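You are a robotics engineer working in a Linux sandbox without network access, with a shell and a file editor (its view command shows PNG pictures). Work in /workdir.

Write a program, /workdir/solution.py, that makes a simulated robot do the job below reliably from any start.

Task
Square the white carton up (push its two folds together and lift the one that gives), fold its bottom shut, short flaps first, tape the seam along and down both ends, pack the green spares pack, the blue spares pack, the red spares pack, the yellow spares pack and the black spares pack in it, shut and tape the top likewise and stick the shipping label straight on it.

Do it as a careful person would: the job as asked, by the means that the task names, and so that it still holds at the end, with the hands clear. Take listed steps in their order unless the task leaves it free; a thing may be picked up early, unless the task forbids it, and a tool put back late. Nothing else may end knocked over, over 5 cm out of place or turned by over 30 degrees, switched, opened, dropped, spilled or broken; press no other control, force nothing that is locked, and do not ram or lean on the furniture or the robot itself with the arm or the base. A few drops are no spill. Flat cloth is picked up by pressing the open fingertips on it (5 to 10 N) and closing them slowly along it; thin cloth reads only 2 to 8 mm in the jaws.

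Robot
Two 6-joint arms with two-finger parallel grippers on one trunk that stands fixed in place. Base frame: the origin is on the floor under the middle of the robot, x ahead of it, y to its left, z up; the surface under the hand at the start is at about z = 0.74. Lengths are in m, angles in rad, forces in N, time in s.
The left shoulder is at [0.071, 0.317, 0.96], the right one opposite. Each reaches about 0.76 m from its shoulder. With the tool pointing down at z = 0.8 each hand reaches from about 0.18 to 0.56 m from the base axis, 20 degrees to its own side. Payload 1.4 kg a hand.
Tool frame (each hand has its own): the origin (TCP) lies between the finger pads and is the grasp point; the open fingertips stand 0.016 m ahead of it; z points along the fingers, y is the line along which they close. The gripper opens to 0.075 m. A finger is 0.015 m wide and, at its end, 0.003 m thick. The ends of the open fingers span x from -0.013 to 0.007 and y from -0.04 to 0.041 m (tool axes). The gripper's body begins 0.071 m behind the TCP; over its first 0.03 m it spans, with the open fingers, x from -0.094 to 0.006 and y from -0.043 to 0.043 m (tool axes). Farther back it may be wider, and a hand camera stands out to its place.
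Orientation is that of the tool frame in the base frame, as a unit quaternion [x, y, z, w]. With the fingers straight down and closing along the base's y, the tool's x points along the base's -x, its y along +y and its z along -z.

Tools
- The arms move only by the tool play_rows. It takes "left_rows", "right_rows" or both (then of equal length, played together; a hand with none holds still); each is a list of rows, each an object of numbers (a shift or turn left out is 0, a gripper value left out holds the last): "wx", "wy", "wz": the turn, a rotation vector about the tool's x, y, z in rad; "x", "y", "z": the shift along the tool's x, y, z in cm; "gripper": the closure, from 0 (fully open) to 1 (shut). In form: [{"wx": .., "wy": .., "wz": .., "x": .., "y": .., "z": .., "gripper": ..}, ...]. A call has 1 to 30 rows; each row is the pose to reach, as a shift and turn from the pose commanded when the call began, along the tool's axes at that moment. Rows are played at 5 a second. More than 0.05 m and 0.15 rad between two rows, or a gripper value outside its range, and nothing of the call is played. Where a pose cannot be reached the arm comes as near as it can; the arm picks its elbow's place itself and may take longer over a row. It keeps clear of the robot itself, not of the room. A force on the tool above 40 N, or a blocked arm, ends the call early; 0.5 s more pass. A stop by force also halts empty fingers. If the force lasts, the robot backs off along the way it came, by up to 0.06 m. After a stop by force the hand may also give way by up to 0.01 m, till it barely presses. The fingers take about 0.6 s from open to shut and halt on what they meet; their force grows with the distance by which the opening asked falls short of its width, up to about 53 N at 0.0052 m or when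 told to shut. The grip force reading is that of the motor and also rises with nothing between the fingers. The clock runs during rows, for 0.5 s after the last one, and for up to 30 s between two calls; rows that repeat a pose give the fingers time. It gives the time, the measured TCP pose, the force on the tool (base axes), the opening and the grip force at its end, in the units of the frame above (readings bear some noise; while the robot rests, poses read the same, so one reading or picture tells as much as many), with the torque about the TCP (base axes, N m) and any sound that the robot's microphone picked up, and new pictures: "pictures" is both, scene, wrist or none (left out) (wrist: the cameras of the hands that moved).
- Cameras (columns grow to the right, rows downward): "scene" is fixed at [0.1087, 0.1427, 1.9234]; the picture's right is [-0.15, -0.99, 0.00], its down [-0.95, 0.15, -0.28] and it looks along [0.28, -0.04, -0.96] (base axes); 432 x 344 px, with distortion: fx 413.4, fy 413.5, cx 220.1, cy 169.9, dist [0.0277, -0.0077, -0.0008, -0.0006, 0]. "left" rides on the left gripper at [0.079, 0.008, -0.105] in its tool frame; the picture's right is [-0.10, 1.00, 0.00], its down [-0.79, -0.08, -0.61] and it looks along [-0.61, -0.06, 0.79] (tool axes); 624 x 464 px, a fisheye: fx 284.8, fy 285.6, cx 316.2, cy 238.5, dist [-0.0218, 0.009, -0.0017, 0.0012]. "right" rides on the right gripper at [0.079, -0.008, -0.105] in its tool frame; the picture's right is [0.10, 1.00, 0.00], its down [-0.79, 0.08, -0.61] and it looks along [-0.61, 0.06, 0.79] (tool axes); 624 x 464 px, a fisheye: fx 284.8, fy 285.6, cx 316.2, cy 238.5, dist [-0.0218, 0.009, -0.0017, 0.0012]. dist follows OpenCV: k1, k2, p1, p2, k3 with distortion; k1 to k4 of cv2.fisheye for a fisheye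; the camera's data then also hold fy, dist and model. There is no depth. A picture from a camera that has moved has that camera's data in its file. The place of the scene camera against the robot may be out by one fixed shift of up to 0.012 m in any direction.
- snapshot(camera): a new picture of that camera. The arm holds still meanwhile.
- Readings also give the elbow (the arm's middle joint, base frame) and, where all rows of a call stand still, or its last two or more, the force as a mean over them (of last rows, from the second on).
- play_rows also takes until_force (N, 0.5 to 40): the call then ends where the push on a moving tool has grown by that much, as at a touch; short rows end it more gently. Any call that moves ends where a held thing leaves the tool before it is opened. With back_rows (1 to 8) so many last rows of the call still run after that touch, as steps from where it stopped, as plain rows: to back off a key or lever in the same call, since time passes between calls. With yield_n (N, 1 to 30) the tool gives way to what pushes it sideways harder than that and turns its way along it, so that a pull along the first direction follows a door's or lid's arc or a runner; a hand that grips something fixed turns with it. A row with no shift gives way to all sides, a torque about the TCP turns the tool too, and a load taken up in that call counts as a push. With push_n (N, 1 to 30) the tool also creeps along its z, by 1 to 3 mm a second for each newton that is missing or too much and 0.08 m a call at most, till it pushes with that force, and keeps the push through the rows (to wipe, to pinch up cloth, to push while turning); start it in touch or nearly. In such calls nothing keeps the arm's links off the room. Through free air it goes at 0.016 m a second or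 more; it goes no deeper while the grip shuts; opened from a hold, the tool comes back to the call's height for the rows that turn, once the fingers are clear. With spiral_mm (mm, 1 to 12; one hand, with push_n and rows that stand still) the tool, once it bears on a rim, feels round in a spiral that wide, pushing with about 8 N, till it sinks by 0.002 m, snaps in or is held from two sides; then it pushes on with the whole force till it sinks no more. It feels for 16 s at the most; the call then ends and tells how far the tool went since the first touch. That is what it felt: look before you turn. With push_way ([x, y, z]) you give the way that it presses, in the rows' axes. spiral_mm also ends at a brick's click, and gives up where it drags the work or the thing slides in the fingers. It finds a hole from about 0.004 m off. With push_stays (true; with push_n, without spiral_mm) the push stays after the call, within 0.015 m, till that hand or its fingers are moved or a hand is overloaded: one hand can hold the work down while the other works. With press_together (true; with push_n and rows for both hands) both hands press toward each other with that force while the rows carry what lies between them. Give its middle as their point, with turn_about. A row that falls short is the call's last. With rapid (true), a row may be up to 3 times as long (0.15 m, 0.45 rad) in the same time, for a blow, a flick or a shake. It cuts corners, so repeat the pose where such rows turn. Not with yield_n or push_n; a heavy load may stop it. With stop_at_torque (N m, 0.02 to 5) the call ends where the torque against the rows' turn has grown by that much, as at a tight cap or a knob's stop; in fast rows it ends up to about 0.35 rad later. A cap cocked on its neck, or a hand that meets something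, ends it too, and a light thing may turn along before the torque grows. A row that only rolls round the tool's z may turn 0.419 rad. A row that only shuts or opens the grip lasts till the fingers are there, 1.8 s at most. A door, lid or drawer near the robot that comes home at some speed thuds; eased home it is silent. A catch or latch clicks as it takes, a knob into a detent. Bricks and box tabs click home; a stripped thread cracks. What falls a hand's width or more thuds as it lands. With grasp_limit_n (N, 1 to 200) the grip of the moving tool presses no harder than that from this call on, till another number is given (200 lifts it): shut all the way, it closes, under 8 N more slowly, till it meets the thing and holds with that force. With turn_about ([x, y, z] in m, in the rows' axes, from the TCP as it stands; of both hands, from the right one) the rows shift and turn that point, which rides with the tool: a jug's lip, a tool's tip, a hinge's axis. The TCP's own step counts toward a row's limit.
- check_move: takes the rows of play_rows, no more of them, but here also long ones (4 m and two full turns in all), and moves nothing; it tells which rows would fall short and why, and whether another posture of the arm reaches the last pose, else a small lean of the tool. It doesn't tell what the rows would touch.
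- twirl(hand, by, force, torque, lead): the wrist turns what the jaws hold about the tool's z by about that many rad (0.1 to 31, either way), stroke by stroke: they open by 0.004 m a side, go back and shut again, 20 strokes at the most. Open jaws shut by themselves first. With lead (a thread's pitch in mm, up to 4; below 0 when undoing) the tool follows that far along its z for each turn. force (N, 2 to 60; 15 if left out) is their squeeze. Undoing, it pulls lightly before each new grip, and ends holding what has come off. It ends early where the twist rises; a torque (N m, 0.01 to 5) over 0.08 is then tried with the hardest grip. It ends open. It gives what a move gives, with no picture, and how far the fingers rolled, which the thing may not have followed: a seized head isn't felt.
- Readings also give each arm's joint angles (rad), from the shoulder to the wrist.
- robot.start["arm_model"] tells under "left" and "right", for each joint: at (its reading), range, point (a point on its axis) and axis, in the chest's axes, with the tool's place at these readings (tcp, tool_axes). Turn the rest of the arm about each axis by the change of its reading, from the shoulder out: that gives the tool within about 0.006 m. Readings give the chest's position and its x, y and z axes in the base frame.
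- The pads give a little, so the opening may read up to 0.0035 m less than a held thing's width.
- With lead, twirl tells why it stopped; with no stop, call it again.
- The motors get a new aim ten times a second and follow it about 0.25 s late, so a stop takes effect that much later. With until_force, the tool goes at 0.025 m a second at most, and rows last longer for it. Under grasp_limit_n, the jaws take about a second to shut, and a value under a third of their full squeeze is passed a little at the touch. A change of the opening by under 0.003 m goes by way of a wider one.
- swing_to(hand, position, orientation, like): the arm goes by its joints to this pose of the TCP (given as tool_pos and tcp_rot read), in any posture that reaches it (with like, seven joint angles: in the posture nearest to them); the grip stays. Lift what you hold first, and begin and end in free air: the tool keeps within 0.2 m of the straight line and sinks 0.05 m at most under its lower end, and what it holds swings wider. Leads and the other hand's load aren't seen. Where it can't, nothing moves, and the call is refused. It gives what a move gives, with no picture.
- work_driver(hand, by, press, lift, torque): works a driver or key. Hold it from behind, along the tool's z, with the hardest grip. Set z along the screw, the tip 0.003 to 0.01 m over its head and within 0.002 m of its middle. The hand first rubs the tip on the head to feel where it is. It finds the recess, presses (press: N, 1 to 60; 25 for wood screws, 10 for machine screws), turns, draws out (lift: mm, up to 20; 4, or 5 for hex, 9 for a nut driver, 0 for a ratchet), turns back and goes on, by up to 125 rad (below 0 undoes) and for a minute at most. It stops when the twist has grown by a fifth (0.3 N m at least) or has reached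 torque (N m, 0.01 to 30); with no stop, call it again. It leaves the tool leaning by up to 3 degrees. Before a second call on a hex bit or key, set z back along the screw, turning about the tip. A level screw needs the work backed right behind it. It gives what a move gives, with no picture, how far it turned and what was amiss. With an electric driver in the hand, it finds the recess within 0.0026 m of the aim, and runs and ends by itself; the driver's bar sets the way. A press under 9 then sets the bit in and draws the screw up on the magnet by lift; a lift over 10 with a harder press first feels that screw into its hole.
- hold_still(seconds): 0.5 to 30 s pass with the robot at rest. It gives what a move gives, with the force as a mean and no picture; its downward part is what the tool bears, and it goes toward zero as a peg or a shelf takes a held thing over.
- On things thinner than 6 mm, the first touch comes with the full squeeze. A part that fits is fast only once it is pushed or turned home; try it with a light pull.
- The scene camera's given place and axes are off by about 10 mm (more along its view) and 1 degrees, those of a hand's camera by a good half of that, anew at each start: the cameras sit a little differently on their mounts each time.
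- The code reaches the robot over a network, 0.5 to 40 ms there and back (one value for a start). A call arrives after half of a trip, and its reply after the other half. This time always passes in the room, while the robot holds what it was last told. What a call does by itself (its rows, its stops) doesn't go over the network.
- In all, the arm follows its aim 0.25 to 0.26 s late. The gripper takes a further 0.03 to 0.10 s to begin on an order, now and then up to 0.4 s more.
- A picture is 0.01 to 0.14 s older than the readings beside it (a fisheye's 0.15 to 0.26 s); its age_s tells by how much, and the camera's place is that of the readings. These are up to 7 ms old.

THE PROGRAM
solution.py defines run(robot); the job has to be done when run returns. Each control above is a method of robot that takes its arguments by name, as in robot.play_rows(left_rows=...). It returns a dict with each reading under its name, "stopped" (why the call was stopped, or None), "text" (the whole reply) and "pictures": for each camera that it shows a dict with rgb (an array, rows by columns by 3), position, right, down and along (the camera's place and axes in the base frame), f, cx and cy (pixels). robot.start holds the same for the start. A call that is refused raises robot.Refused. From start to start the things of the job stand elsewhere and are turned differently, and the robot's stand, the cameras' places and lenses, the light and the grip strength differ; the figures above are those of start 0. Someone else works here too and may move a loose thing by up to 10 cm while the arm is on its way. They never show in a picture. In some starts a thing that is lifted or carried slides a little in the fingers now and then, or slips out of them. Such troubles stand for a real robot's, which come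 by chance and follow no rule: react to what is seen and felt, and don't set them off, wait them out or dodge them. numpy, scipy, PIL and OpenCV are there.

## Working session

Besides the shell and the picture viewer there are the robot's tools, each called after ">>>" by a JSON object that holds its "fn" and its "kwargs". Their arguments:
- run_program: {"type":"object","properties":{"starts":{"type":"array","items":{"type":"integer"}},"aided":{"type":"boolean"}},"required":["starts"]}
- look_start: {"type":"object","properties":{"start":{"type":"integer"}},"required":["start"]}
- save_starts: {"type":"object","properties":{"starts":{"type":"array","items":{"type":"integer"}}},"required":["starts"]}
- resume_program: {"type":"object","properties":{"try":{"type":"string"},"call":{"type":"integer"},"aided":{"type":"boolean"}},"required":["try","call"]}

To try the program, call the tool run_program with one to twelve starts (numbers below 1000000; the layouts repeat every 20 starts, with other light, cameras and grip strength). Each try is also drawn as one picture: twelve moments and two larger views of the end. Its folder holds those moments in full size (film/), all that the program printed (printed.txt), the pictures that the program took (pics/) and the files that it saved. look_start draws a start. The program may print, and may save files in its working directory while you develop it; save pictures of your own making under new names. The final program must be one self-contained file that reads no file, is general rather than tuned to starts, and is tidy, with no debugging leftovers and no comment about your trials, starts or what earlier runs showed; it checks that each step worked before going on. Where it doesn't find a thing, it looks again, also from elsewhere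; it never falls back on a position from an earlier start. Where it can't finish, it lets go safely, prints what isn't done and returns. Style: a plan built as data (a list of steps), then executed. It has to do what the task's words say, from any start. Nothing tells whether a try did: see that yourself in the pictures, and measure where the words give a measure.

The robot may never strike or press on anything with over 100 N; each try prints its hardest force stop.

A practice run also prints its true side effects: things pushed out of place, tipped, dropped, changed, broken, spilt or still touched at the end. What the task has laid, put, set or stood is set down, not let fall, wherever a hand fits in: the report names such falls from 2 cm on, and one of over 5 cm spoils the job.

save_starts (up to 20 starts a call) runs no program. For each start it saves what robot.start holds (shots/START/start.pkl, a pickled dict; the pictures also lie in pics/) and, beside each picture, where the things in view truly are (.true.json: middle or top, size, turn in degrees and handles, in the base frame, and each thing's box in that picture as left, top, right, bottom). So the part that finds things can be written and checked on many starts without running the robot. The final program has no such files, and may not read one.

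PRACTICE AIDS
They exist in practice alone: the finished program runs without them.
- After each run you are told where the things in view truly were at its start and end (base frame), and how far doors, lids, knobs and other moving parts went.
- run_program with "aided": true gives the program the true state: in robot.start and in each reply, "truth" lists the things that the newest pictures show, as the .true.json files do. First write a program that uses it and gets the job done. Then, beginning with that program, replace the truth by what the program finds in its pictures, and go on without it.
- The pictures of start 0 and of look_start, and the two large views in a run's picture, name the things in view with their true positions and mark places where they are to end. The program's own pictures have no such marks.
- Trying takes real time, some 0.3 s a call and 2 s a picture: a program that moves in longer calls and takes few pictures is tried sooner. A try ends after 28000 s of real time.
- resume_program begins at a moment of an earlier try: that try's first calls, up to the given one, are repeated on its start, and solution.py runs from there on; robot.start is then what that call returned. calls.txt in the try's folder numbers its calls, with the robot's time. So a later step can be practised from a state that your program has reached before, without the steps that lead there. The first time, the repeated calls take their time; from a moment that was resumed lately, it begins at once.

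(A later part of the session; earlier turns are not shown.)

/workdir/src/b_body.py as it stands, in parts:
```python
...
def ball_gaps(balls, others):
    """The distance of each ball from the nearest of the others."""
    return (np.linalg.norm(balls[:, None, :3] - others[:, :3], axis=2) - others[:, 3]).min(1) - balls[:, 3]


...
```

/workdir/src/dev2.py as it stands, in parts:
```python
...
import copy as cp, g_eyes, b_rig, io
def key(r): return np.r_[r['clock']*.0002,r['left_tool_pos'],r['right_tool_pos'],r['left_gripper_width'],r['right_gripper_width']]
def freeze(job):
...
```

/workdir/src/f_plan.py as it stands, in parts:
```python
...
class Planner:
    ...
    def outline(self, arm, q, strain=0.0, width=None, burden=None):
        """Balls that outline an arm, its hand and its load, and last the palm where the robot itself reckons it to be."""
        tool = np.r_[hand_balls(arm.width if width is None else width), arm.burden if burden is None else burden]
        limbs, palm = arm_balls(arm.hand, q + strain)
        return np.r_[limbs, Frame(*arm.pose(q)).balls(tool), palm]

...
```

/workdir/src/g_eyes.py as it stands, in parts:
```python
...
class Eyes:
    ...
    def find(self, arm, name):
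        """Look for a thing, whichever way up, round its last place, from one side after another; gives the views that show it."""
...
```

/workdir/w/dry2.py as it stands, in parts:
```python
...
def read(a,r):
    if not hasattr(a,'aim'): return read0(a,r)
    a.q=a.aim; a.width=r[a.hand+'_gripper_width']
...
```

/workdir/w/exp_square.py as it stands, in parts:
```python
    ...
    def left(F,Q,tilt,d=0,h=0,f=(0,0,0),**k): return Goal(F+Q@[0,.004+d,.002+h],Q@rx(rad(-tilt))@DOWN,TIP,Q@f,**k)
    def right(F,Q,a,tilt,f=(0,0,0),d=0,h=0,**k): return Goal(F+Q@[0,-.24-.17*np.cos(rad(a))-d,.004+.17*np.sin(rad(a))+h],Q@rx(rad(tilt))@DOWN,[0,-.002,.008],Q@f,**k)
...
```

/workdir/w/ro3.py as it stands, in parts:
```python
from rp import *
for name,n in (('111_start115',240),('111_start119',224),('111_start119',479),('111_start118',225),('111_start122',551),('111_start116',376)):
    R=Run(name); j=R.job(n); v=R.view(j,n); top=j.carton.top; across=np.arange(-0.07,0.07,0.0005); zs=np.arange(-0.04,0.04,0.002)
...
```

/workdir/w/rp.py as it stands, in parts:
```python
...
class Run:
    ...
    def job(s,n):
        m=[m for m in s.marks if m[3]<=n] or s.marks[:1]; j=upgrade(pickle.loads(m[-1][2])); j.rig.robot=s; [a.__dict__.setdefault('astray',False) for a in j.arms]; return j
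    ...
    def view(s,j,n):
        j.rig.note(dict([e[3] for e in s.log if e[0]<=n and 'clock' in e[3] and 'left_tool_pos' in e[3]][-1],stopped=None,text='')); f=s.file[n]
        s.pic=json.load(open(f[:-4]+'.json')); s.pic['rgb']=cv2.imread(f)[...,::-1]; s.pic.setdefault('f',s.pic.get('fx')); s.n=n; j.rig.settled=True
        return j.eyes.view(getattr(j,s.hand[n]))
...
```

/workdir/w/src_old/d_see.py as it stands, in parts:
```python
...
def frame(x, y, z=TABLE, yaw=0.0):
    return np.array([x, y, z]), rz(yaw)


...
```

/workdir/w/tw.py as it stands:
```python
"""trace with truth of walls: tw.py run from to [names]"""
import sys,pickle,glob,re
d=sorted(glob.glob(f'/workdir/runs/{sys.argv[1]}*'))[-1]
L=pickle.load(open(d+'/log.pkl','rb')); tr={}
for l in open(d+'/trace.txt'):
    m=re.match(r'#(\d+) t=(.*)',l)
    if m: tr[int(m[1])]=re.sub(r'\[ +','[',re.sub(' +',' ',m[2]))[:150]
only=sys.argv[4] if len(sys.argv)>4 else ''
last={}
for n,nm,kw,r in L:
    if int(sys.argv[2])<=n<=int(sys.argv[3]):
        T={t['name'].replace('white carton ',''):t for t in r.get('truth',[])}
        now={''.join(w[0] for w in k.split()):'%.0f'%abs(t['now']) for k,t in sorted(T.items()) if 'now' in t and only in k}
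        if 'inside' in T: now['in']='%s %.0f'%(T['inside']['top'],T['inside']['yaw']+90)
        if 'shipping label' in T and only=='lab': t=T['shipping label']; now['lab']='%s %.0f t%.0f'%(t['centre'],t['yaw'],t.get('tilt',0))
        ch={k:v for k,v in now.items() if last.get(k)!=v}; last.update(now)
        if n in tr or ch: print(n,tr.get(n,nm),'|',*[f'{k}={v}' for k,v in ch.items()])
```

>>> {"fn": "run_program", "kwargs": {"starts": [115,119,120,121,124,125,126,127,128,130], "aided": true}}

```text
start 115: the program ran to its end; ended at 1256 s after 608 calls; force stops 1, the hardest at 40 N; side effects: none; picture: runs/115_start115/film.png
truly, at the start (base frame, m): spares pack middle [0.693, 0.422, 0.76], turned 67.0 degrees; white carton inside top [0.367, 0.297, 0.828], turned -91.0 degrees; spares pack middle [0.31, 0.481, 0.756], turned -108.0 degrees; spares pack middle [0.536, 0.522, 0.753], turned 97.0 degrees; spares pack middle [0.351, 0.591, 0.755], turned -114.0 degrees; spares pack middle [0.44, 0.543, 0.752], turned 7.0 degrees; shipping label middle [0.694, -0.191, 0.815], turned -110.0 degrees; white carton back bottom flap middle [0.315, 0.128, 0.752], turned to 0.0 degrees (shut 90.0, open 0.0); white carton back wall middle [0.408, 0.126, 0.752], turned to 178.0 degrees (shut 90.0, open 0.0); white carton back top flap middle [0.502, 0.125, 0.752], turned to 0.0 degrees (shut 90.0, open 0.0); white carton front bottom flap middle [0.318, 0.298, 0.742], turned to 0.0 degrees (shut 90.0, open 0.0); red tape gun middle [0.463, -0.156, 0.769], turned 2.0 degrees; white carton left bottom flap middle [0.322, 0.333, 0.749], turned to 0.0 degrees (shut 90.0, open 0.0); white carton left wall middle [0.412, 0.331, 0.749],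 turned to 2.0 degrees (shut 90.0, open 0.0); white carton front top flap middle [0.505, 0.294, 0.742], turned to 0.0 degrees (shut 90.0, open 0.0); white carton left top flap middle [0.502, 0.33, 0.749], turned to 0.0 degrees (shut 90.0, open 0.0)
truly, at the end (base frame, m): white carton middle [0.538, 0.084, 0.792], turned -92.0 degrees; shipping label middle [0.409, 0.09, 0.845], turned -2.0 degrees; white carton left top flap middle [0.455, 0.162, 0.839], turned to 89.9 degrees (shut 90.0, open 0.0); white carton left wall middle [0.455, 0.205, 0.792], turned to 87.8 degrees (shut 90.0, open 0.0); white carton back top flap middle [0.408, 0.081, 0.843], turned to 90.2 degrees (shut 90.0, open 0.0); white carton back wall middle [0.365, 0.083, 0.792], turned to 92.2 degrees (shut 90.0, open 0.0); red tape gun middle [0.46, -0.158, 0.769], turned 1.0 degrees; white carton front top flap middle [0.495, 0.085, 0.843], turned to 90.1 degrees (shut 90.0, open 0.0); white carton right wall middle [0.448, -0.039, 0.792], turned to 87.8 degrees (shut 90.0, open 0.0); white carton right top flap middle [0.448, 0.004, 0.839], turned to 89.9 degrees (shut 90.0, open 0.0)
truly, parts that move: white carton back bottom flap turns from 90 (shut) to 0 (open) degrees: 0 at the start, 0 to 90.3 on the way, 90 at the end; white carton back wall turns from 90 (shut) to 0 (open) degrees: 178 at the start, 47 to 178 on the way, 92.2 at the end; white carton back top flap turns from 90 (shut) to 0 (open) degrees: 0 at the start, 0 to 90.3 on the way, 90.2 at the end; white carton front bottom flap turns from 90 (shut) to 0 (open) degrees: 0 at the start, -1.1 to 90.3 on the way, 90 at the end; white carton left bottom flap turns from 90 (shut) to 0 (open) degrees: 0 at the start,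 -0.2 to 134.3 on the way, 89.7 at the end; white carton left wall turns from 90 (shut) to 0 (open) degrees: 2 at the start, 2 to 104.8 on the way, 87.8 at the end; white carton front top flap turns from 90 (shut) to 0 (open) degrees: 0 at the start, -3.4 to 90.3 on the way, 90.1 at the end; white carton left top flap turns from 90 (shut) to 0 (open) degrees: 0 at the start, -0.2 to 126.2 on the way, 89.9 at the end
55 76 88 88 TROUBLE 120 4 the move was stopped: stopped in row 23 (left hand): the force on the tool passed its limit at 40 N (the readings are from after the stop); the commanded pose is now the measured one
158 169 182 197 225 268 279 290 373 390 408 426 442 456 469 498 545 556 566 584 593 607 608 t 1255.5 real 1810

start 119: the program ran to its end; ended at 1050 s after 520 calls; force stops 0; side effects: none; picture: runs/115_start119/film.png
truly, at the start (base frame, m): white carton middle [0.4, 0.14, 0.742], turned -90.0 degrees; spares pack middle [0.382, 0.518, 0.76], turned -97.0 degrees; white carton inside top [0.355, 0.14, 0.828], turned -90.0 degrees; spares pack middle [0.264, 0.4, 0.756], turned -23.0 degrees; spares pack middle [0.488, 0.441, 0.753], turned -74.0 degrees; spares pack middle [0.598, 0.386, 0.755], turned 80.0 degrees; spares pack middle [0.48, 0.308, 0.752], turned 174.0 degrees; shipping label middle [0.505, -0.405, 0.815], turned -90.0 degrees; white carton back bottom flap middle [0.306, -0.03, 0.752], turned to 0.0 degrees (shut 90.0, open 0.0); white carton back wall middle [0.4, -0.03, 0.752], turned to 178.0 degrees (shut 90.0, open 0.0); white carton front bottom flap middle [0.306, 0.14, 0.742], turned to 0.0 degrees (shut 90.0, open 0.0); white carton left bottom flap middle [0.31, 0.175, 0.749],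 turned to 0.0 degrees (shut 90.0, open 0.0); white carton left wall middle [0.4, 0.175, 0.749], turned to 2.0 degrees (shut 90.0, open 0.0); white carton back top flap middle [0.494, -0.03, 0.752], turned to 0.0 degrees (shut 90.0, open 0.0); white carton front top flap middle [0.494, 0.14, 0.742], turned to 0.0 degrees (shut 90.0, open 0.0); white carton left top flap middle [0.49, 0.175, 0.749], turned to 0.0 degrees (shut 90.0, open 0.0)
truly, at the end (base frame, m): white carton middle [0.57, 0.044, 0.792], turned -91.0 degrees; shipping label middle [0.441, 0.045, 0.845], turned -2.0 degrees; red tape gun middle [0.415, -0.255, 0.769], turned 3.0 degrees; white carton left wall middle [0.486, 0.165, 0.792], turned to 87.8 degrees (shut 90.0, open 0.0); white carton left top flap middle [0.487, 0.122, 0.839], turned to 89.9 degrees (shut 90.0, open 0.0); label feeder middle [0.531, -0.405, 0.777], turned -90.0 degrees; white carton back top flap middle [0.44, 0.041, 0.843], turned to 90.1 degrees (shut 90.0, open 0.0); white carton back wall middle [0.396, 0.042, 0.792], turned to 92.2 degrees (shut 90.0, open 0.0); white carton right wall middle [0.48, -0.079, 0.792], turned to 87.8 degrees (shut 90.0, open 0.0); white carton right top flap middle [0.48, -0.035, 0.839], turned to 89.9 degrees (shut 90.0, open 0.0); white carton front top flap middle [0.527, 0.045, 0.843], turned to 90.1 degrees (shut 90.0, open 0.0)
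truly, parts that move: white carton back bottom flap turns from 90 (shut) to 0 (open) degrees: 0 at the start, 0 to 90.3 on the way, 90 at the end; white carton back wall turns from 90 (shut) to 0 (open) degrees: 178 at the start, 46 to 178 on the way, 92.2 at the end; white carton front bottom flap turns from 90 (shut) to 0 (open) degrees: 0 at the start, 0 to 90.3 on the way, 90 at the end; white carton left bottom flap turns from 90 (shut) to 0 (open) degrees: 0 at the start, -0.3 to 130.4 on the way, 89.7 at the end; white carton left wall turns from 90 (shut) to 0 (open) degrees: 2 at the start, 2 to 105.2 on the way, 87.8 at the end; white carton back top flap turns from 90 (shut) to 0 (open) degrees: 0 at the start, -0.8 to 90.3 on the way, 90.1 at the end; white carton front top flap turns from 90 (shut) to 0 (open) degrees: 0 at the start, -2.3 to 90.3 on the way, 90.1 at the end; white carton left top flap turns from 90 (shut) to 0 (open) degrees: 0 at the start, -0.3 to 125.5 on the way, 89.9 at the end
55 74 85 96 142 153 167 180 209 251 262 273 292 308 325 342 360 373 TROUBLE 378 18 the carton was not where it had been
394 419 460 468 478 496 505 519 520 t 1050.0 real 1552

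start 120: the program ran to its end; ended at 1150 s after 575 calls; force stops 0; side effects: none; picture: runs/115_start120/film.png
truly, at the start (base frame, m): white carton middle [0.366, 0.153, 0.742], turned -73.0 degrees; spares pack middle [0.649, 0.178, 0.76], turned 89.0 degrees; white carton inside top [0.323, 0.14, 0.828], turned -73.0 degrees; spares pack middle [0.455, 0.547, 0.756], turned 20.0 degrees; spares pack middle [0.442, 0.365, 0.753], turned -110.0 degrees; spares pack middle [0.551, 0.447, 0.755], turned -124.0 degrees; spares pack middle [0.594, 0.312, 0.752], turned -43.0 degrees; shipping label middle [0.622, -0.415, 0.815], turned -126.0 degrees; white carton back bottom flap middle [0.324, -0.037, 0.752], turned to 0.0 degrees (shut 90.0, open 0.0); white carton front bottom flap middle [0.276, 0.126, 0.742], turned to 0.0 degrees (shut 90.0, open 0.0); white carton back wall middle [0.414, -0.01, 0.752], turned to 178.0 degrees (shut 90.0, open 0.0); white carton left bottom flap middle [0.269, 0.161, 0.749], turned to 0.0 degrees (shut 90.0, open 0.0); white carton left wall middle [0.356, 0.187, 0.749], turned to 2.0 degrees (shut 90.0, open 0.0); white carton back top flap middle [0.504, 0.017, 0.752], turned to 0.0 degrees (shut 90.0, open 0.0); white carton left top flap middle [0.442, 0.212, 0.749], turned to 0.0 degrees (shut 90.0, open 0.0); white carton front top flap middle [0.456, 0.18, 0.742], turned to 0.0 degrees (shut 90.0, open 0.0)
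truly, at the end (base frame, m): white carton middle [0.526, 0.002, 0.792], turned -92.0 degrees; shipping label middle [0.395, 0.009, 0.845], turned -4.0 degrees; red tape gun middle [0.471, -0.251, 0.769], turned 1.0 degrees; white carton right wall middle [0.435, -0.121, 0.792], turned to 87.8 degrees (shut 90.0, open 0.0); white carton right top flap middle [0.435, -0.077, 0.839], turned to 89.9 degrees (shut 90.0, open 0.0); white carton left wall middle [0.442, 0.123, 0.792], turned to 87.8 degrees (shut 90.0, open 0.0); white carton left top flap middle [0.443, 0.08, 0.839], turned to 89.9 degrees (shut 90.0, open 0.0); white carton back top flap middle [0.395, -0.001, 0.843], turned to 90.1 degrees (shut 90.0, open 0.0); white carton back wall middle [0.352, 0.001, 0.792], turned to 92.2 degrees (shut 90.0, open 0.0); white carton front top flap middle [0.482, 0.003, 0.843], turned to 90.1 degrees (shut 90.0, open 0.0); label feeder middle [0.644, -0.43, 0.777], turned -126.0 degrees
truly, parts that move: white carton back bottom flap turns from 90 (shut) to 0 (open) degrees: 0 at the start, 0 to 90.3 on the way, 90 at the end; white carton front bottom flap turns from 90 (shut) to 0 (open) degrees: 0 at the start, 0 to 90.3 on the way, 90 at the end; white carton back wall turns from 90 (shut) to 0 (open) degrees: 178 at the start, 45.9 to 178 on the way, 92.2 at the end; white carton left bottom flap turns from 90 (shut) to 0 (open) degrees: 0 at the start, -0.5 to 131.9 on the way, 89.7 at the end; white carton left wall turns from 90 (shut) to 0 (open) degrees: 2 at the start, 2 to 106.4 on the way, 87.8 at the end; white carton back top flap turns from 90 (shut) to 0 (open) degrees: 0 at the start, 0 to 90.3 on the way, 90.1 at the end; white carton left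 top flap turns from 90 (shut) to 0 (open) degrees: 0 at the start, -0.6 to 115 on the way, 89.9 at the end; white carton front top flap turns from 90 (shut) to 0 (open) degrees: 0 at the start, -5.2 to 90.3 on the way, 90.1 at the end
54 73 84 116 162 173 186 199 228 270 281 292 310 326 342 379 416 430 443 471 512 523 533 551 560 574 575 t 1149.7 real 1668

start 121: the program ran to its end; ended at 1106 s after 572 calls; force stops 0; side effects: none; picture: runs/115_start121/film.png
truly, at the start (base frame, m): white carton middle [0.266, 0.048, 0.742], turned -90.0 degrees; spares pack middle [0.5, 0.417, 0.76], turned -126.0 degrees; white carton inside top [0.221, 0.048, 0.828], turned -90.0 degrees; spares pack middle [0.283, 0.449, 0.756], turned -109.0 degrees; spares pack middle [0.261, 0.292, 0.753], turned 172.0 degrees; spares pack middle [0.43, 0.3, 0.755], turned 39.0 degrees; spares pack middle [0.485, 0.146, 0.752], turned -167.0 degrees; shipping label middle [0.52, -0.534, 0.815], turned -117.0 degrees; white carton left wall middle [0.266, 0.083, 0.749], turned to 2.0 degrees (shut 90.0, open 0.0); white carton front top flap middle [0.36, 0.048, 0.742], turned to 0.0 degrees (shut 90.0, open 0.0); white carton back wall middle [0.267, -0.122, 0.752], turned to 178.0 degrees (shut 90.0, open 0.0); white carton left top flap middle [0.356, 0.083, 0.749], turned to 0.0 degrees (shut 90.0, open 0.0); white carton front bottom flap middle [0.172, 0.048, 0.742], turned to 0.0 degrees (shut 90.0, open 0.0); white carton left bottom flap middle [0.176, 0.083, 0.749], turned to 0.0 degrees (shut 90.0, open 0.0); white carton back top flap middle [0.36, -0.122, 0.752], turned to 0.0 degrees (shut 90.0, open 0.0); white carton back bottom flap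 middle [0.173, -0.122, 0.752], turned to 0.0 degrees (shut 90.0, open 0.0)
truly, at the end (base frame, m): white carton middle [0.51, 0.004, 0.792], turned -91.0 degrees; shipping label middle [0.379, 0.007, 0.845], turned -3.0 degrees; red tape gun middle [0.367, -0.358, 0.769], turned 2.0 degrees; white carton right wall middle [0.421, -0.12, 0.792], turned to 87.8 degrees (shut 90.0, open 0.0); white carton left wall middle [0.426, 0.124, 0.792], turned to 87.8 degrees (shut 90.0, open 0.0); white carton right top flap middle [0.42, -0.076, 0.839], turned to 89.9 degrees (shut 90.0, open 0.0); white carton left top flap middle [0.427, 0.081, 0.839], turned to 89.9 degrees (shut 90.0, open 0.0); white carton back top flap middle [0.38, 0.0, 0.843], turned to 90.1 degrees (shut 90.0, open 0.0); white carton back wall middle [0.337, 0.001, 0.792], turned to 92.2 degrees (shut 90.0, open 0.0); white carton front top flap middle [0.467, 0.005, 0.843], turned to 90.1 degrees (shut 90.0, open 0.0); label feeder middle [0.543, -0.546, 0.777], turned -117.0 degrees
truly, parts that move: white carton left wall turns from 90 (shut) to 0 (open) degrees: 2 at the start, 2 to 105.6 on the way, 87.8 at the end; white carton front top flap turns from 90 (shut) to 0 (open) degrees: 0 at the start, -0.9 to 90.3 on the way, 90.1 at the end; white carton back wall turns from 90 (shut) to 0 (open) degrees: 178 at the start, 45 to 178 on the way, 92.2 at the end; white carton left top flap turns from 90 (shut) to 0 (open) degrees: 0 at the start, -0.5 to 115.1 on the way, 89.9 at the end; white carton front bottom flap turns from 90 (shut) to 0 (open) degrees: 0 at the start, 0 to 90.3 on the way, 90 at the end; white carton left bottom flap turns from 90 (shut) to 0 (open) degrees: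 0 at the start, -0.7 to 131.6 on the way, 89.7 at the end; white carton back top flap turns from 90 (shut) to 0 (open) degrees: 0 at the start, 0 to 90.3 on the way, 90.1 at the end; white carton back bottom flap turns from 90 (shut) to 0 (open) degrees: 0 at the start, 0 to 90.3 on the way, 90 at the end
54 72 83 114 170 181 194 207 236 278 289 300 318 336 364 TROUBLE 371 15 the move was stopped: stopped in row 4 (left hand): the held thing left the tool; the commanded pose is now the measured one
397 414 427 440 468 509 520 530 548 557 571 572 t 1106.1 real 1628

start 124: the program ran to its end; ended at 1097 s after 559 calls; force stops 0; side effects: none; picture: runs/115_start124/film.png
truly, at the start (base frame, m): white carton middle [0.4, 0.09, 0.742], turned -90.0 degrees; spares pack middle [0.431, 0.296, 0.76], turned -175.0 degrees; white carton inside top [0.355, 0.09, 0.828], turned -90.0 degrees; spares pack middle [0.371, 0.424, 0.756], turned -133.0 degrees; spares pack middle [0.589, 0.209, 0.753], turned 11.0 degrees; spares pack middle [0.26, 0.388, 0.755], turned -140.0 degrees; spares pack middle [0.615, 0.298, 0.752], turned 109.0 degrees; shipping label middle [0.505, -0.455, 0.815], turned -90.0 degrees; red tape gun middle [0.413, -0.306, 0.769], turned 2.0 degrees; white carton left wall middle [0.4, 0.125, 0.749], turned to 2.0 degrees (shut 90.0, open 0.0); white carton left bottom flap middle [0.31, 0.125, 0.749], turned to 0.0 degrees (shut 90.0, open 0.0); white carton left top flap middle [0.49, 0.125, 0.749], turned to 0.0 degrees (shut 90.0, open 0.0); label feeder middle [0.531, -0.455, 0.777], turned -90.0 degrees; white carton front bottom flap middle [0.306, 0.09, 0.742], turned to 0.0 degrees (shut 90.0, open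 0.0); white carton front top flap middle [0.494, 0.09, 0.742], turned to 0.0 degrees (shut 90.0, open 0.0); white carton right bottom flap middle [0.31, -0.115, 0.745], turned to -0.0 degrees (shut 90.0, open 0.0)
truly, at the end (base frame, m): white carton middle [0.515, 0.002, 0.792], turned -92.0 degrees; shipping label middle [0.384, 0.007, 0.845], turned -4.0 degrees; red tape gun middle [0.411, -0.307, 0.769], turned 2.0 degrees; white carton right wall middle [0.424, -0.12, 0.792], turned to 87.8 degrees (shut 90.0, open 0.0); white carton left wall middle [0.432, 0.124, 0.792], turned to 87.8 degrees (shut 90.0, open 0.0); white carton right top flap middle [0.424, -0.077, 0.839], turned to 89.9 degrees (shut 90.0, open 0.0); white carton left top flap middle [0.432, 0.08, 0.839], turned to 89.9 degrees (shut 90.0, open 0.0); label feeder middle [0.531, -0.455, 0.777], turned -90.0 degrees; white carton back top flap middle [0.384, 0.0, 0.843], turned to 90.2 degrees (shut 90.0, open 0.0); white carton back wall middle [0.341, 0.001, 0.792], turned to 92.2 degrees (shut 90.0, open 0.0); white carton front top flap middle [0.472, 0.004, 0.843], turned to 90.1 degrees (shut 90.0, open 0.0)
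truly, parts that move: white carton left wall turns from 90 (shut) to 0 (open) degrees: 2 at the start, 2 to 105.3 on the way, 87.8 at the end; white carton left bottom flap turns from 90 (shut) to 0 (open) degrees: 0 at the start, -0.3 to 134.8 on the way, 89.7 at the end; white carton left top flap turns from 90 (shut) to 0 (open) degrees: 0 at the start, -0.4 to 126.2 on the way, 89.9 at the end; white carton front bottom flap turns from 90 (shut) to 0 (open) degrees: 0 at the start, 0 to 90.3 on the way, 90 at the end; white carton front top flap turns from 90 (shut) to 0 (open) degrees: 0 at the start, 0 to 90.3 on the way, 90.1 at the end; white carton right bottom flap turns from 90 (shut) to 0 (open) degrees: -0 at the start, -0 to 134.4 on the way, 89.7 at the end; white carton back bottom flap turns from 90 (shut) to 0 (open) degrees: 0 at the start, 0 to 90.3 on the way, 90 at the end; white carton right wall turns from 90 (shut) to 0 (open) degrees: 2 at the start, 2 to 134.6 on the way, 87.8 at the end
55 74 85 126 176 187 200 213 241 282 293 304 323 339 355 383 400 413 426 454 496 507 517 535 544 558 559 t 1097.4 real 1600

start 125: the program ran to its end; ended at 1253 s after 637 calls; force stops 1, the hardest at 40 N; side effects: none; picture: runs/115_start125/film.png
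truly, at the start (base frame, m): white carton middle [0.36, 0.13, 0.742], turned -102.0 degrees; spares pack middle [0.611, 0.331, 0.76], turned 113.0 degrees; white carton inside top [0.317, 0.139, 0.828], turned -102.0 degrees; spares pack middle [0.429, 0.353, 0.756], turned 57.0 degrees; spares pack middle [0.487, 0.529, 0.753], turned 34.0 degrees; spares pack middle [0.517, 0.347, 0.755], turned 99.0 degrees; spares pack middle [0.298, 0.328, 0.752], turned 51.0 degrees; shipping label middle [0.392, -0.433, 0.815], turned -80.0 degrees; white carton back bottom flap middle [0.234, -0.017, 0.752], turned to 0.0 degrees (shut 90.0, open 0.0); white carton back wall middle [0.326, -0.036, 0.752], turned to 178.0 degrees (shut 90.0, open 0.0); white carton front bottom flap middle [0.268, 0.149, 0.742], turned to 0.0 degrees (shut 90.0, open 0.0); white carton left bottom flap middle [0.279, 0.183, 0.749], turned to 0.0 degrees (shut 90.0, open 0.0); white carton left wall middle [0.367, 0.165, 0.749], turned to 2.0 degrees (shut 90.0, open 0.0); white carton back top flap middle [0.418, -0.055, 0.752], turned to 0.0 degrees (shut 90.0, open 0.0); white carton front top flap middle [0.452, 0.111, 0.742], turned to 0.0 degrees (shut 90.0, open 0.0); white carton left top flap middle [0.456, 0.146, 0.749], turned to 0.0 degrees (shut 90.0, open 0.0)
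truly, at the end (base frame, m): white carton middle [0.489, 0.002, 0.792], turned -92.0 degrees; shipping label middle [0.359, -0.002, 0.845], turned -3.0 degrees; label feeder middle [0.417, -0.429, 0.777], turned -80.0 degrees; red tape gun middle [0.416, -0.254, 0.769], turned 1.0 degrees; white carton right wall middle [0.398, -0.12, 0.792], turned to 87.8 degrees (shut 90.0, open 0.0); white carton left wall middle [0.405, 0.123, 0.792], turned to 87.8 degrees (shut 90.0, open 0.0); white carton right top flap middle [0.398, -0.077, 0.839], turned to 89.9 degrees (shut 90.0, open 0.0); white carton left top flap middle [0.406, 0.08, 0.839], turned to 89.9 degrees (shut 90.0, open 0.0); white carton back top flap middle [0.358, -0.001, 0.843], turned to 90.2 degrees (shut 90.0, open 0.0); white carton back wall middle [0.315, 0.001, 0.792], turned to 92.2 degrees (shut 90.0, open 0.0); white carton front top flap middle [0.445, 0.003, 0.843], turned to 90.1 degrees (shut 90.0, open 0.0)
truly, parts that move: white carton back bottom flap turns from 90 (shut) to 0 (open) degrees: 0 at the start, 0 to 90.3 on the way, 90 at the end; white carton back wall turns from 90 (shut) to 0 (open) degrees: 178 at the start, 45.7 to 178 on the way, 92.2 at the end; white carton front bottom flap turns from 90 (shut) to 0 (open) degrees: 0 at the start, 0 to 90.3 on the way, 90 at the end; white carton left bottom flap turns from 90 (shut) to 0 (open) degrees: 0 at the start, 0 to 133.9 on the way, 89.7 at the end; white carton left wall turns from 90 (shut) to 0 (open) degrees: 2 at the start, 2 to 105.1 on the way, 87.8 at the end; white carton back top flap turns from 90 (shut) to 0 (open) degrees: 0 at the start, -1.5 to 90.3 on the way, 90.2 at the end; white carton front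 top flap turns from 90 (shut) to 0 (open) degrees: 0 at the start, -4.8 to 90.3 on the way, 90.1 at the end; white carton left top flap turns from 90 (shut) to 0 (open) degrees: 0 at the start, -0.5 to 127.7 on the way, 89.9 at the end
54 72 83 104 163 174 187 200 229 269 280 291 321 337 353 TROUBLE 369 15 the yellow pack does not go down to its berth
TROUBLE 390 15 the yellow is not in the left hand
TROUBLE 410 15 the yellow was not where it had been
439 TROUBLE 443 16 the move was stopped: stopped in row 6 (left hand): the force on the tool passed its limit at 40 N (the readings are from after the stop); the commanded pose is now the measured one
464 477 TROUBLE 482 18 the carton was not where it had been
498 523 562 570 581 599 608 636 637 t 1252.6 real 1701

start 126: the program ran to its end; ended at 1179 s after 587 calls; force stops 0; side effects: none; picture: runs/115_start126/film.png
truly, at the start (base frame, m): white carton middle [0.393, 0.21, 0.742], turned -71.0 degrees; spares pack middle [0.58, 0.432, 0.76], turned -120.0 degrees; white carton inside top [0.351, 0.196, 0.828], turned -71.0 degrees; spares pack middle [0.3, 0.443, 0.756], turned -1.0 degrees; spares pack middle [0.515, 0.544, 0.753], turned -34.0 degrees; spares pack middle [0.441, 0.417, 0.755], turned 158.0 degrees; spares pack middle [0.621, 0.265, 0.752], turned 116.0 degrees; shipping label middle [0.532, -0.37, 0.815], turned -121.0 degrees; white carton back bottom flap middle [0.359, 0.019, 0.752], turned to 0.0 degrees (shut 90.0, open 0.0); white carton back wall middle [0.448, 0.049, 0.752], turned to 178.0 degrees (shut 90.0, open 0.0); white carton front bottom flap middle [0.305, 0.18, 0.742], turned to 0.0 degrees (shut 90.0, open 0.0); white carton left wall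 middle [0.382, 0.243, 0.749], turned to 2.0 degrees (shut 90.0, open 0.0); white carton left bottom flap middle [0.297, 0.214, 0.749], turned to 0.0 degrees (shut 90.0, open 0.0); white carton left top flap middle [0.467, 0.272, 0.749], turned to 0.0 degrees (shut 90.0, open 0.0); red tape gun middle [0.413, -0.206, 0.769], turned 2.0 degrees; white carton back top flap middle [0.537, 0.079, 0.752], turned to 0.0 degrees (shut 90.0, open 0.0)
truly, at the end (base frame, m): white carton middle [0.512, 0.043, 0.792], turned -92.0 degrees; shipping label middle [0.379, 0.045, 0.845], turned -2.0 degrees; white carton left wall middle [0.428, 0.164, 0.792], turned to 87.9 degrees (shut 90.0, open 0.0); white carton left top flap middle [0.429, 0.121, 0.839], turned to 89.9 degrees (shut 90.0, open 0.0); red tape gun middle [0.415, -0.207, 0.769], turned 4.0 degrees; white carton back top flap middle [0.381, 0.04, 0.843], turned to 90.2 degrees (shut 90.0, open 0.0); white carton right wall middle [0.422, -0.08, 0.792], turned to 87.9 degrees (shut 90.0, open 0.0); white carton back wall middle [0.338, 0.042, 0.792], turned to 92.1 degrees (shut 90.0, open 0.0); label feeder middle [0.555, -0.383, 0.777], turned -121.0 degrees; white carton right top flap middle [0.421, -0.036, 0.839], turned to 89.9 degrees (shut 90.0, open 0.0); white carton front top flap middle [0.469, 0.044, 0.843], turned to 90.1 degrees (shut 90.0, open 0.0)
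truly, parts that move: white carton back bottom flap turns from 90 (shut) to 0 (open) degrees: 0 at the start, 0 to 90.3 on the way, 90 at the end; white carton back wall turns from 90 (shut) to 0 (open) degrees: 178 at the start, 46.2 to 178 on the way, 92.1 at the end; white carton front bottom flap turns from 90 (shut) to 0 (open) degrees: 0 at the start, 0 to 90.3 on the way, 90 at the end; white carton left wall turns from 90 (shut) to 0 (open) degrees: 2 at the start, 2 to 104.4 on the way, 87.9 at the end; white carton left bottom flap turns from 90 (shut) to 0 (open) degrees: 0 at the start, 0 to 136.6 on the way, 89.7 at the end; white carton left top flap turns from 90 (shut) to 0 (open) degrees: 0 at the start, 0 to 126.2 on the way, 89.9 at the end; white carton back top flap turns from 90 (shut) to 0 (open) degrees: 0 at the start, 0 to 90.3 on the way, 90.2 at the end; white carton front top flap turns from 90 (shut) to 0 (open) degrees: 0 at the start, -6.9 to 90.3 on the way, 90.1 at the end
55 74 85 125 172 183 196 209 237 279 290 301 320 338 365 382 TROUBLE 391 16 the black was not where it had been
421 435 TROUBLE 441 18 the carton was not where it had been
457 483 524 535 545 563 572 586 587 t 1178.5 real 1699

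start 127: the program ran to its end; ended at 1148 s after 570 calls; force stops 0; side effects: none; picture: runs/115_start127/film.png
truly, at the start (base frame, m): white carton middle [0.449, 0.142, 0.742], turned -88.0 degrees; spares pack middle [0.524, 0.335, 0.76], turned -82.0 degrees; white carton inside top [0.404, 0.14, 0.828], turned -88.0 degrees; spares pack middle [0.687, 0.169, 0.756], turned -109.0 degrees; spares pack middle [0.721, 0.377, 0.753], turned -85.0 degrees; spares pack middle [0.418, 0.417, 0.755], turned 96.0 degrees; spares pack middle [0.531, 0.447, 0.752], turned -174.0 degrees; shipping label middle [0.538, -0.437, 0.815], turned -89.0 degrees; white carton back bottom flap middle [0.36, -0.031, 0.752], turned to 0.0 degrees (shut 90.0, open 0.0); white carton back wall middle [0.454, -0.028, 0.752], turned to 178.0 degrees (shut 90.0, open 0.0); white carton front bottom flap middle [0.355, 0.139, 0.742], turned to 0.0 degrees (shut 90.0, open 0.0); white carton left bottom flap middle [0.358, 0.174, 0.749], turned to 0.0 degrees (shut 90.0, open 0.0); white carton left wall middle [0.448, 0.177, 0.749], turned to 2.0 degrees (shut 90.0, open 0.0); white carton back top flap middle [0.548, -0.025, 0.752], turned to 0.0 degrees (shut 90.0, open 0.0); white carton front top flap middle [0.543, 0.145, 0.742], turned to 0.0 degrees (shut 90.0, open 0.0); white carton left top flap middle [0.538, 0.18, 0.749], turned to 0.0 degrees (shut 90.0, open 0.0)
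truly, at the end (base frame, m): white carton middle [0.518, 0.044, 0.792], turned -91.0 degrees; shipping label middle [0.387, 0.049, 0.845], turned -2.0 degrees; white carton left top flap middle [0.434, 0.121, 0.839], turned to 89.9 degrees (shut 90.0, open 0.0); white carton left wall middle [0.433, 0.164, 0.792], turned to 87.8 degrees (shut 90.0, open 0.0); white carton back top flap middle [0.388, 0.04, 0.843], turned to 90.1 degrees (shut 90.0, open 0.0); white carton right wall middle [0.43, -0.079, 0.792], turned to 87.8 degrees (shut 90.0, open 0.0); red tape gun middle [0.512, -0.256, 0.769], turned 2.0 degrees; white carton back wall middle [0.345, 0.041, 0.792], turned to 92.2 degrees (shut 90.0, open 0.0); white carton right top flap middle [0.429, -0.036, 0.839], turned to 89.9 degrees (shut 90.0, open 0.0); white carton front top flap middle [0.475, 0.045, 0.843], turned to 90.1 degrees (shut 90.0, open 0.0); label feeder middle [0.564, -0.437, 0.777], turned -89.0 degrees
truly, parts that move: white carton back bottom flap turns from 90 (shut) to 0 (open) degrees: 0 at the start, 0 to 90.3 on the way, 90 at the end; white carton back wall turns from 90 (shut) to 0 (open) degrees: 178 at the start, 45.2 to 178 on the way, 92.2 at the end; white carton front bottom flap turns from 90 (shut) to 0 (open) degrees: 0 at the start, 0 to 90.3 on the way, 90 at the end; white carton left bottom flap turns from 90 (shut) to 0 (open) degrees: 0 at the start, 0 to 130 on the way, 89.7 at the end; white carton left wall turns from 90 (shut) to 0 (open) degrees: 2 at the start, 2 to 106.6 on the way, 87.8 at the end; white carton back top flap turns from 90 (shut) to 0 (open) degrees: 0 at the start, 0 to 90.3 on the way, 90.1 at the end; white carton front top flap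 turns from 90 (shut) to 0 (open) degrees: 0 at the start, 0 to 90.3 on the way, 90.1 at the end; white carton left top flap turns from 90 (shut) to 0 (open) degrees: 0 at the start, -0.3 to 123.3 on the way, 89.9 at the end
55 74 85 131 177 188 202 215 243 285 296 307 326 344 378 394 410 423 436 465 507 518 528 546 555 569 570 t 1147.9 real 1665

start 128: the program ran to its end; ended at 822 s after 408 calls; force stops 0; side effects: ship gun is still touched; picture: runs/115_start128/film.png
truly, at the start (base frame, m): spares pack middle [0.627, 0.457, 0.76], turned -72.0 degrees; white carton inside top [0.455, 0.19, 0.828], turned -90.0 degrees; spares pack middle [0.443, 0.406, 0.756], turned -91.0 degrees; spares pack middle [0.563, 0.341, 0.753], turned -177.0 degrees; spares pack middle [0.49, 0.57, 0.755], turned 68.0 degrees; spares pack middle [0.674, 0.292, 0.752], turned -99.0 degrees; shipping label middle [0.605, -0.355, 0.815], turned -90.0 degrees; white carton left bottom flap middle [0.41, 0.225, 0.749], turned to 0.0 degrees (shut 90.0, open 0.0); white carton back bottom flap middle [0.406, 0.02, 0.752], turned to 0.0 degrees (shut 90.0, open 0.0); white carton front bottom flap middle [0.406, 0.19, 0.742], turned to 0.0 degrees (shut 90.0, open 0.0); white carton left wall middle [0.5, 0.225, 0.749], turned to 2.0 degrees (shut 90.0, open 0.0); white carton back wall middle [0.5, 0.02, 0.752], turned to 178.0 degrees (shut 90.0, open 0.0); white carton left top flap middle [0.59, 0.225, 0.749], turned to 0.0 degrees (shut 90.0, open 0.0); white carton front top flap middle [0.594, 0.19, 0.742], turned to 0.0 degrees (shut 90.0, open 0.0); red tape gun middle [0.513, -0.206, 0.769], turned 2.0 degrees; white carton back top flap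 middle [0.594, 0.02, 0.752], turned to 0.0 degrees (shut 90.0, open 0.0)
truly, at the end (base frame, m): white carton middle [0.392, -0.056, 0.881], turned -90.0 degrees; spares pack middle [0.627, 0.457, 0.76], turned -72.0 degrees; white carton inside top [0.479, -0.057, 0.925], turned -90.0 degrees; spares pack middle [0.432, 0.448, 0.756], turned -150.0 degrees; spares pack middle [0.383, 0.524, 0.753], turned -180.0 degrees; spares pack middle [0.49, 0.57, 0.755], turned 68.0 degrees; spares pack middle [0.674, 0.292, 0.752], turned -99.0 degrees; shipping label middle [0.605, -0.355, 0.815], turned -90.0 degrees; red tape gun middle [0.391, -0.296, 0.892], turned 66.0 degrees; white carton right wall middle [0.479, -0.179, 0.876], turned to 88.5 degrees (shut 90.0, open 0.0); white carton right bottom flap middle [0.48, -0.138, 0.924], turned to 90.0 degrees (shut 90.0, open 0.0); white carton right top flap middle [0.479, -0.176, 0.786], turned to -0.0 degrees (shut 90.0, open 0.0); white carton front bottom flap middle [0.435, -0.057, 0.931], turned to 90.2 degrees (shut 90.0, open 0.0); white carton back bottom flap middle [0.522, -0.062, 0.931], turned to 90.1 degrees (shut 90.0, open 0.0); white carton front top flap middle [0.391, -0.052, 0.787], turned to -0.7 degrees (shut 90.0, open 0.0); white carton back wall middle [0.565, -0.06, 0.881], turned to 91.5 degrees (shut 90.0, open 0.0)
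truly, parts that move: white carton left bottom flap turns from 90 (shut) to 0 (open) degrees: 0 at the start, -0.4 to 133 on the way, 90 at the end; white carton back bottom flap turns from 90 (shut) to 0 (open) degrees: 0 at the start, 0 to 90.3 on the way, 90.1 at the end; white carton front bottom flap turns from 90 (shut) to 0 (open) degrees: 0 at the start, 0 to 90.3 on the way, 90.2 at the end; white carton left wall turns from 90 (shut) to 0 (open) degrees: 2 at the start, 2 to 104.5 on the way, 88.5 at the end; white carton back wall turns from 90 (shut) to 0 (open) degrees: 178 at the start, 46.2 to 178 on the way, 91.5 at the end; white carton left top flap turns from 90 (shut) to 0 (open) degrees: 0 at the start, 0 to 0 on the way, 0 at the end; white carton front top flap turns from 90 (shut) to 0 (open) degrees: 0 at the start, -4 to 2.8 on the way, -0.7 at the end; white carton back top flap turns from 90 (shut) to 0 (open) degrees: 0 at the start, 0 to 1.8 on the way, 1.5 at the end
55 74 85 114 159 170 184 198 227 TROUBLE 255 9 the move was stopped: the arm would meet the other arm
TROUBLE 301 9 the move was stopped: stopped in row 30 (right hand): the held thing left the tool; the commanded pose is now the measured one
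TROUBLE 324 9 the gun was not where it had been
TROUBLE 355 9 the move was stopped: the arm would meet the other arm
TROUBLE 382 9 the move was stopped: the arm would meet the other arm

 ['tape_seam:347', 'bring_gun:119', 'carry:106', 'put:91', 'go:27', 'go:153', 'move:170', 'play:17', 'play:188', 'note:134'] Trouble('the move was stopped: the arm would meet the other arm')
t 822.3 real 1116

start 130: the program ran to its end; ended at 1212 s after 603 calls; force stops 0; side effects: none; picture: runs/115_start130/film.png
truly, at the start (base frame, m): white carton middle [0.377, 0.076, 0.742], turned -105.0 degrees; spares pack middle [0.359, 0.288, 0.76], turned -14.0 degrees; white carton inside top [0.334, 0.088, 0.828], turned -105.0 degrees; spares pack middle [0.606, 0.267, 0.756], turned -89.0 degrees; spares pack middle [0.566, 0.017, 0.753], turned -98.0 degrees; spares pack middle [0.275, 0.375, 0.755], turned 42.0 degrees; spares pack middle [0.641, 0.06, 0.752], turned 118.0 degrees; shipping label middle [0.45, -0.461, 0.815], turned -114.0 degrees; white carton back bottom flap middle [0.242, -0.064, 0.752], turned to 0.0 degrees (shut 90.0, open 0.0); white carton back wall middle [0.333, -0.088, 0.752], turned to 178.0 degrees (shut 90.0, open 0.0); white carton left bottom flap middle [0.3, 0.133, 0.749], turned to 0.0 degrees (shut 90.0, open 0.0); white carton back top flap middle [0.423, -0.113, 0.752], turned to 0.0 degrees (shut 90.0, open 0.0); white carton left wall middle [0.386, 0.11, 0.749], turned to 2.0 degrees (shut 90.0, open 0.0); white carton front bottom flap middle [0.287, 0.1, 0.742], turned to 0.0 degrees (shut 90.0, open 0.0); white carton left top flap middle [0.473, 0.086, 0.749], turned to 0.0 degrees (shut 90.0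, open 0.0); white carton front top flap middle [0.468, 0.051, 0.742], turned to 0.0 degrees (shut 90.0, open 0.0)
truly, at the end (base frame, m): white carton middle [0.515, 0.003, 0.792], turned -91.0 degrees; shipping label middle [0.383, 0.005, 0.845], turned -2.0 degrees; red tape gun middle [0.418, -0.307, 0.769], turned 2.0 degrees; white carton right wall middle [0.425, -0.119, 0.792], turned to 87.8 degrees (shut 90.0, open 0.0); white carton left wall middle [0.431, 0.124, 0.792], turned to 87.8 degrees (shut 90.0, open 0.0); label feeder middle [0.473, -0.472, 0.777], turned -114.0 degrees; white carton right top flap middle [0.424, -0.076, 0.839], turned to 89.9 degrees (shut 90.0, open 0.0); white carton left top flap middle [0.431, 0.081, 0.839], turned to 89.9 degrees (shut 90.0, open 0.0); white carton back top flap middle [0.384, 0.0, 0.843], turned to 90.2 degrees (shut 90.0, open 0.0); white carton back wall middle [0.341, 0.001, 0.792], turned to 92.2 degrees (shut 90.0, open 0.0); white carton front top flap middle [0.472, 0.004, 0.843], turned to 90.1 degrees (shut 90.0, open 0.0)
truly, parts that move: white carton back bottom flap turns from 90 (shut) to 0 (open) degrees: 0 at the start, 0 to 90.3 on the way, 90 at the end; white carton back wall turns from 90 (shut) to 0 (open) degrees: 178 at the start, 45.4 to 178 on the way, 92.2 at the end; white carton left bottom flap turns from 90 (shut) to 0 (open) degrees: 0 at the start, -0.7 to 131.9 on the way, 89.7 at the end; white carton back top flap turns from 90 (shut) to 0 (open) degrees: 0 at the start, 0 to 90.3 on the way, 90.2 at the end; white carton left wall turns from 90 (shut) to 0 (open) degrees: 2 at the start, 2 to 105.2 on the way, 87.8 at the end; white carton front bottom flap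 turns from 90 (shut) to 0 (open) degrees: 0 at the start, 0 to 90.3 on the way, 90 at the end; white carton left top flap turns from 90 (shut) to 0 (open) degrees: 0 at the start, -0.8 to 124.3 on the way, 89.9 at the end; white carton front top flap turns from 90 (shut) to 0 (open) degrees: 0 at the start, -2.1 to 90.3 on the way, 90.1 at the end
55 76 87 169 216 227 241 254 282 324 335 346 365 381 399 427 444 458 471 499 540 551 561 579 588 602 603 t 1212.1 real 1703
```

```bash
cd /workdir/w; python tw.py 115_start128 228 258 zzz | cut -c1-150; grep roller ../runs/115_start128/trace.txt; cat > t1.py <<'E'
from rp import *
import re
for name in ('115_start128','111_start116'):
  R=Run(name)
  for n,nm,kw,r in R.log:
    if 'would meet' in r.get('text',''):
        j=R.job(n); t=r['text']
        for a in j.arms: a.read(r)
        A,B=(j.planner.outline(a,a.q) for a in j.arms); g=ball_gaps(A,B); h=ball_gaps(B,A)
        print(n,t[t.find('stops so far'):][16:260].replace('\n',' | '));print('    L',r['left_tool_pos'],'R',r['right_tool_pos'],'gap %.3f'%g.min(),np.argmin(g),A[np.argmin(g)],np.argmin(h),B[np.argmin(h)])
  print(j.left.errors[:9],j.right.errors[:9],j.layout.stations['bottom'].frame.p,j.layout.stations['bottom'].frame.yaw)
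E
python t1.py; grep -B1 -A0 TROUBLE ../runs/115_start128/trace.txt | cut -c1-120
```

```text
228 429 run_gun:312 R e[-1 3 -3] F[2 -2 0] w0.0 m0.20  | in=[0.472, -0.071, 0.921] 2
232 437 take:68 R e[-1 0 -1] F[1 0 0] w47.3 m0.19  |
235 440 take:70 R e[-3 0 0] F[-1 0 1] w47.3 m0.20  |
236 441 take:72 R e[-1 0 0] F[2 -1 4] w21.8 m0.20  |
237 442 take:75 R e[2 0 0] F[1 -1 -6] w21.8 m0.20  |
238 448 run_gun:320 R e[-3 -4 -7] F[4 1 -2] w21.8 m0.62  |
239 450 run_gun:321 R e[-2 2 -1] F[0 -1 -2] w21.8 m0.52  |
242 453 run_gun:323 R e[-4 2 -1] F[-1 0 -1] w21.8 m0.32  |
243 455 roll:280 R e[-3 2 -2] F[1 -7 -4] w21.8 m0.31 L e[-5 -1 -5] F[-1 4 25] w75.0 m0.27  | in=[0.473, -0.071, 0.921] 2
245 465 roll:280 R e[3 -2 1] F[0 -1 6] w21.8 m0.47 L e[-4 2 -6] F[-1 1 26] w75.0 m0.27 rip, rip  |
248 469 run_gun:330 L e[1 1 -2] F[5 -2 2] w75.0 m0.37  |
249 play_rows | in=[0.472, -0.071, 0.921] 2
250 474 stand_by:274 L e[-2 0 -1] F[3 1 2] w0.0 m0.68  |
251 play_rows | in=[0.471, -0.071, 0.921] 2
252 483 run_gun:332 R e[7 13 1] F[-2 -5 2] w21.8 m0.48  |
253 488 run_gun:333 L e[0 2 0] F[0 0 1] w0.0 m0.61  | in=[0.47, -0.071, 0.921] 2
254 490 run_gun:334 L e[-3 6 -3] F[-2 4 23] w0.0 m0.72  | in=[0.474, -0.071, 0.921] 2
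255 493 roll:280 R e[0 0 0] F[-3 -7 -5] w21.8 m0.27 L e[0 0 0] F[-3 6 22] w0.0 m0.72 rip  | in=[0.477, -0.071, 0.921] 2
256 swing_to | in=[0.476, -0.071, 0.921] 2
257 495 let_go:130 L e[4 -5 8] F[0 2 12] w7.8 m0.72  | in=[0.475, -0.071, 0.921] 2
258 497 let_go:131 L e[0 -1 -2] F[2 -4 1] w8.1 m0.76  | in=[0.469, -0.065, 0.921] 0
   roller 17.8
   roller -1.6
   roller 12.8
255 
    L [0.3964, -0.0832, 0.9477] R [0.4396, 0.2083, 1.0772] gap 0.012 4 [0.158 0.199 1.189 0.048] 13 [0.248 0.202 1.138 0.045]
355 
    L [0.3579, -0.2507, 0.917] R [0.2649, -0.3307, 0.9903] gap 0.012 58 [ 0.219 -0.291  0.949  0.023] 15 [ 0.242 -0.305  0.976  0.003]
382 
    L [0.3804, -0.2557, 0.9459] R [0.2632, -0.3321, 0.9929] gap -0.005 58 [ 0.237 -0.291  0.963  0.023] 16 [ 0.244 -0.302  0.979  0.003]
408 
    L [0.3777, -0.2576, 0.9395] R [0.2628, -0.3337, 0.9924] gap 0.005 58 [ 0.233 -0.288  0.954  0.023] 16 [ 0.244 -0.304  0.978  0.003]
[-0.008  0.005  0.016  0.041 -0.033  0.008  0.015 -0.004  0.004] [-0.002  0.018  0.011  0.031 -0.034  0.017  0.016 -0.005  0.005] [ 0.47 -0.08  0.74] 0.06981317007977318
334  the hardest at 40 N
    L [0.3764, -0.0947, 0.9396] R [0.4527, 0.1827, 1.0697] gap 0.012 4 [0.17  0.182 1.177 0.048] 13 [0.263 0.193 1.131 0.045]
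[ 0.002  0.011  0.003 -0.01  -0.009  0.011 -0.    -0.001  0.006] [-0.006  0.012  0.008 -0.014 -0.039  0.034  0.002 -0.007  0.004] [ 0.45 -0.1   0.74] 0.0
#255 t=493 roll:280 R e[0 0 0] F[-3 -7 -5] w21.8 m0.27 L e[0 0 0] F[-3  6 22] w0.0 m0.72 rip 
TROUBLE the move was stopped: the arm would meet the other arm
--
#301 t=578 roll:280 R e[0 0 0] F[1 1 0] w0.0 m0.50 L e[0 0 0] F[ 0  1 13] w74.8 m0.25 rip, rip, rip, snap, thud stopped 
TROUBLE the move was stopped: stopped in row 30 (right hand): the held thing left the tool; the commanded pose is now th
--
   search 0.39 red
TROUBLE the gun was not where it had been
--
#355 t=707 put:91 L e[0 0 0] F[-2  7 -3] w54.3 m0.25  
TROUBLE the move was stopped: the arm would meet the other arm
--
#382 t=769 put:91 L e[0 0 0] F[-1  5  4] w53.8 m0.42  
TROUBLE the move was stopped: the arm would meet the other arm
```

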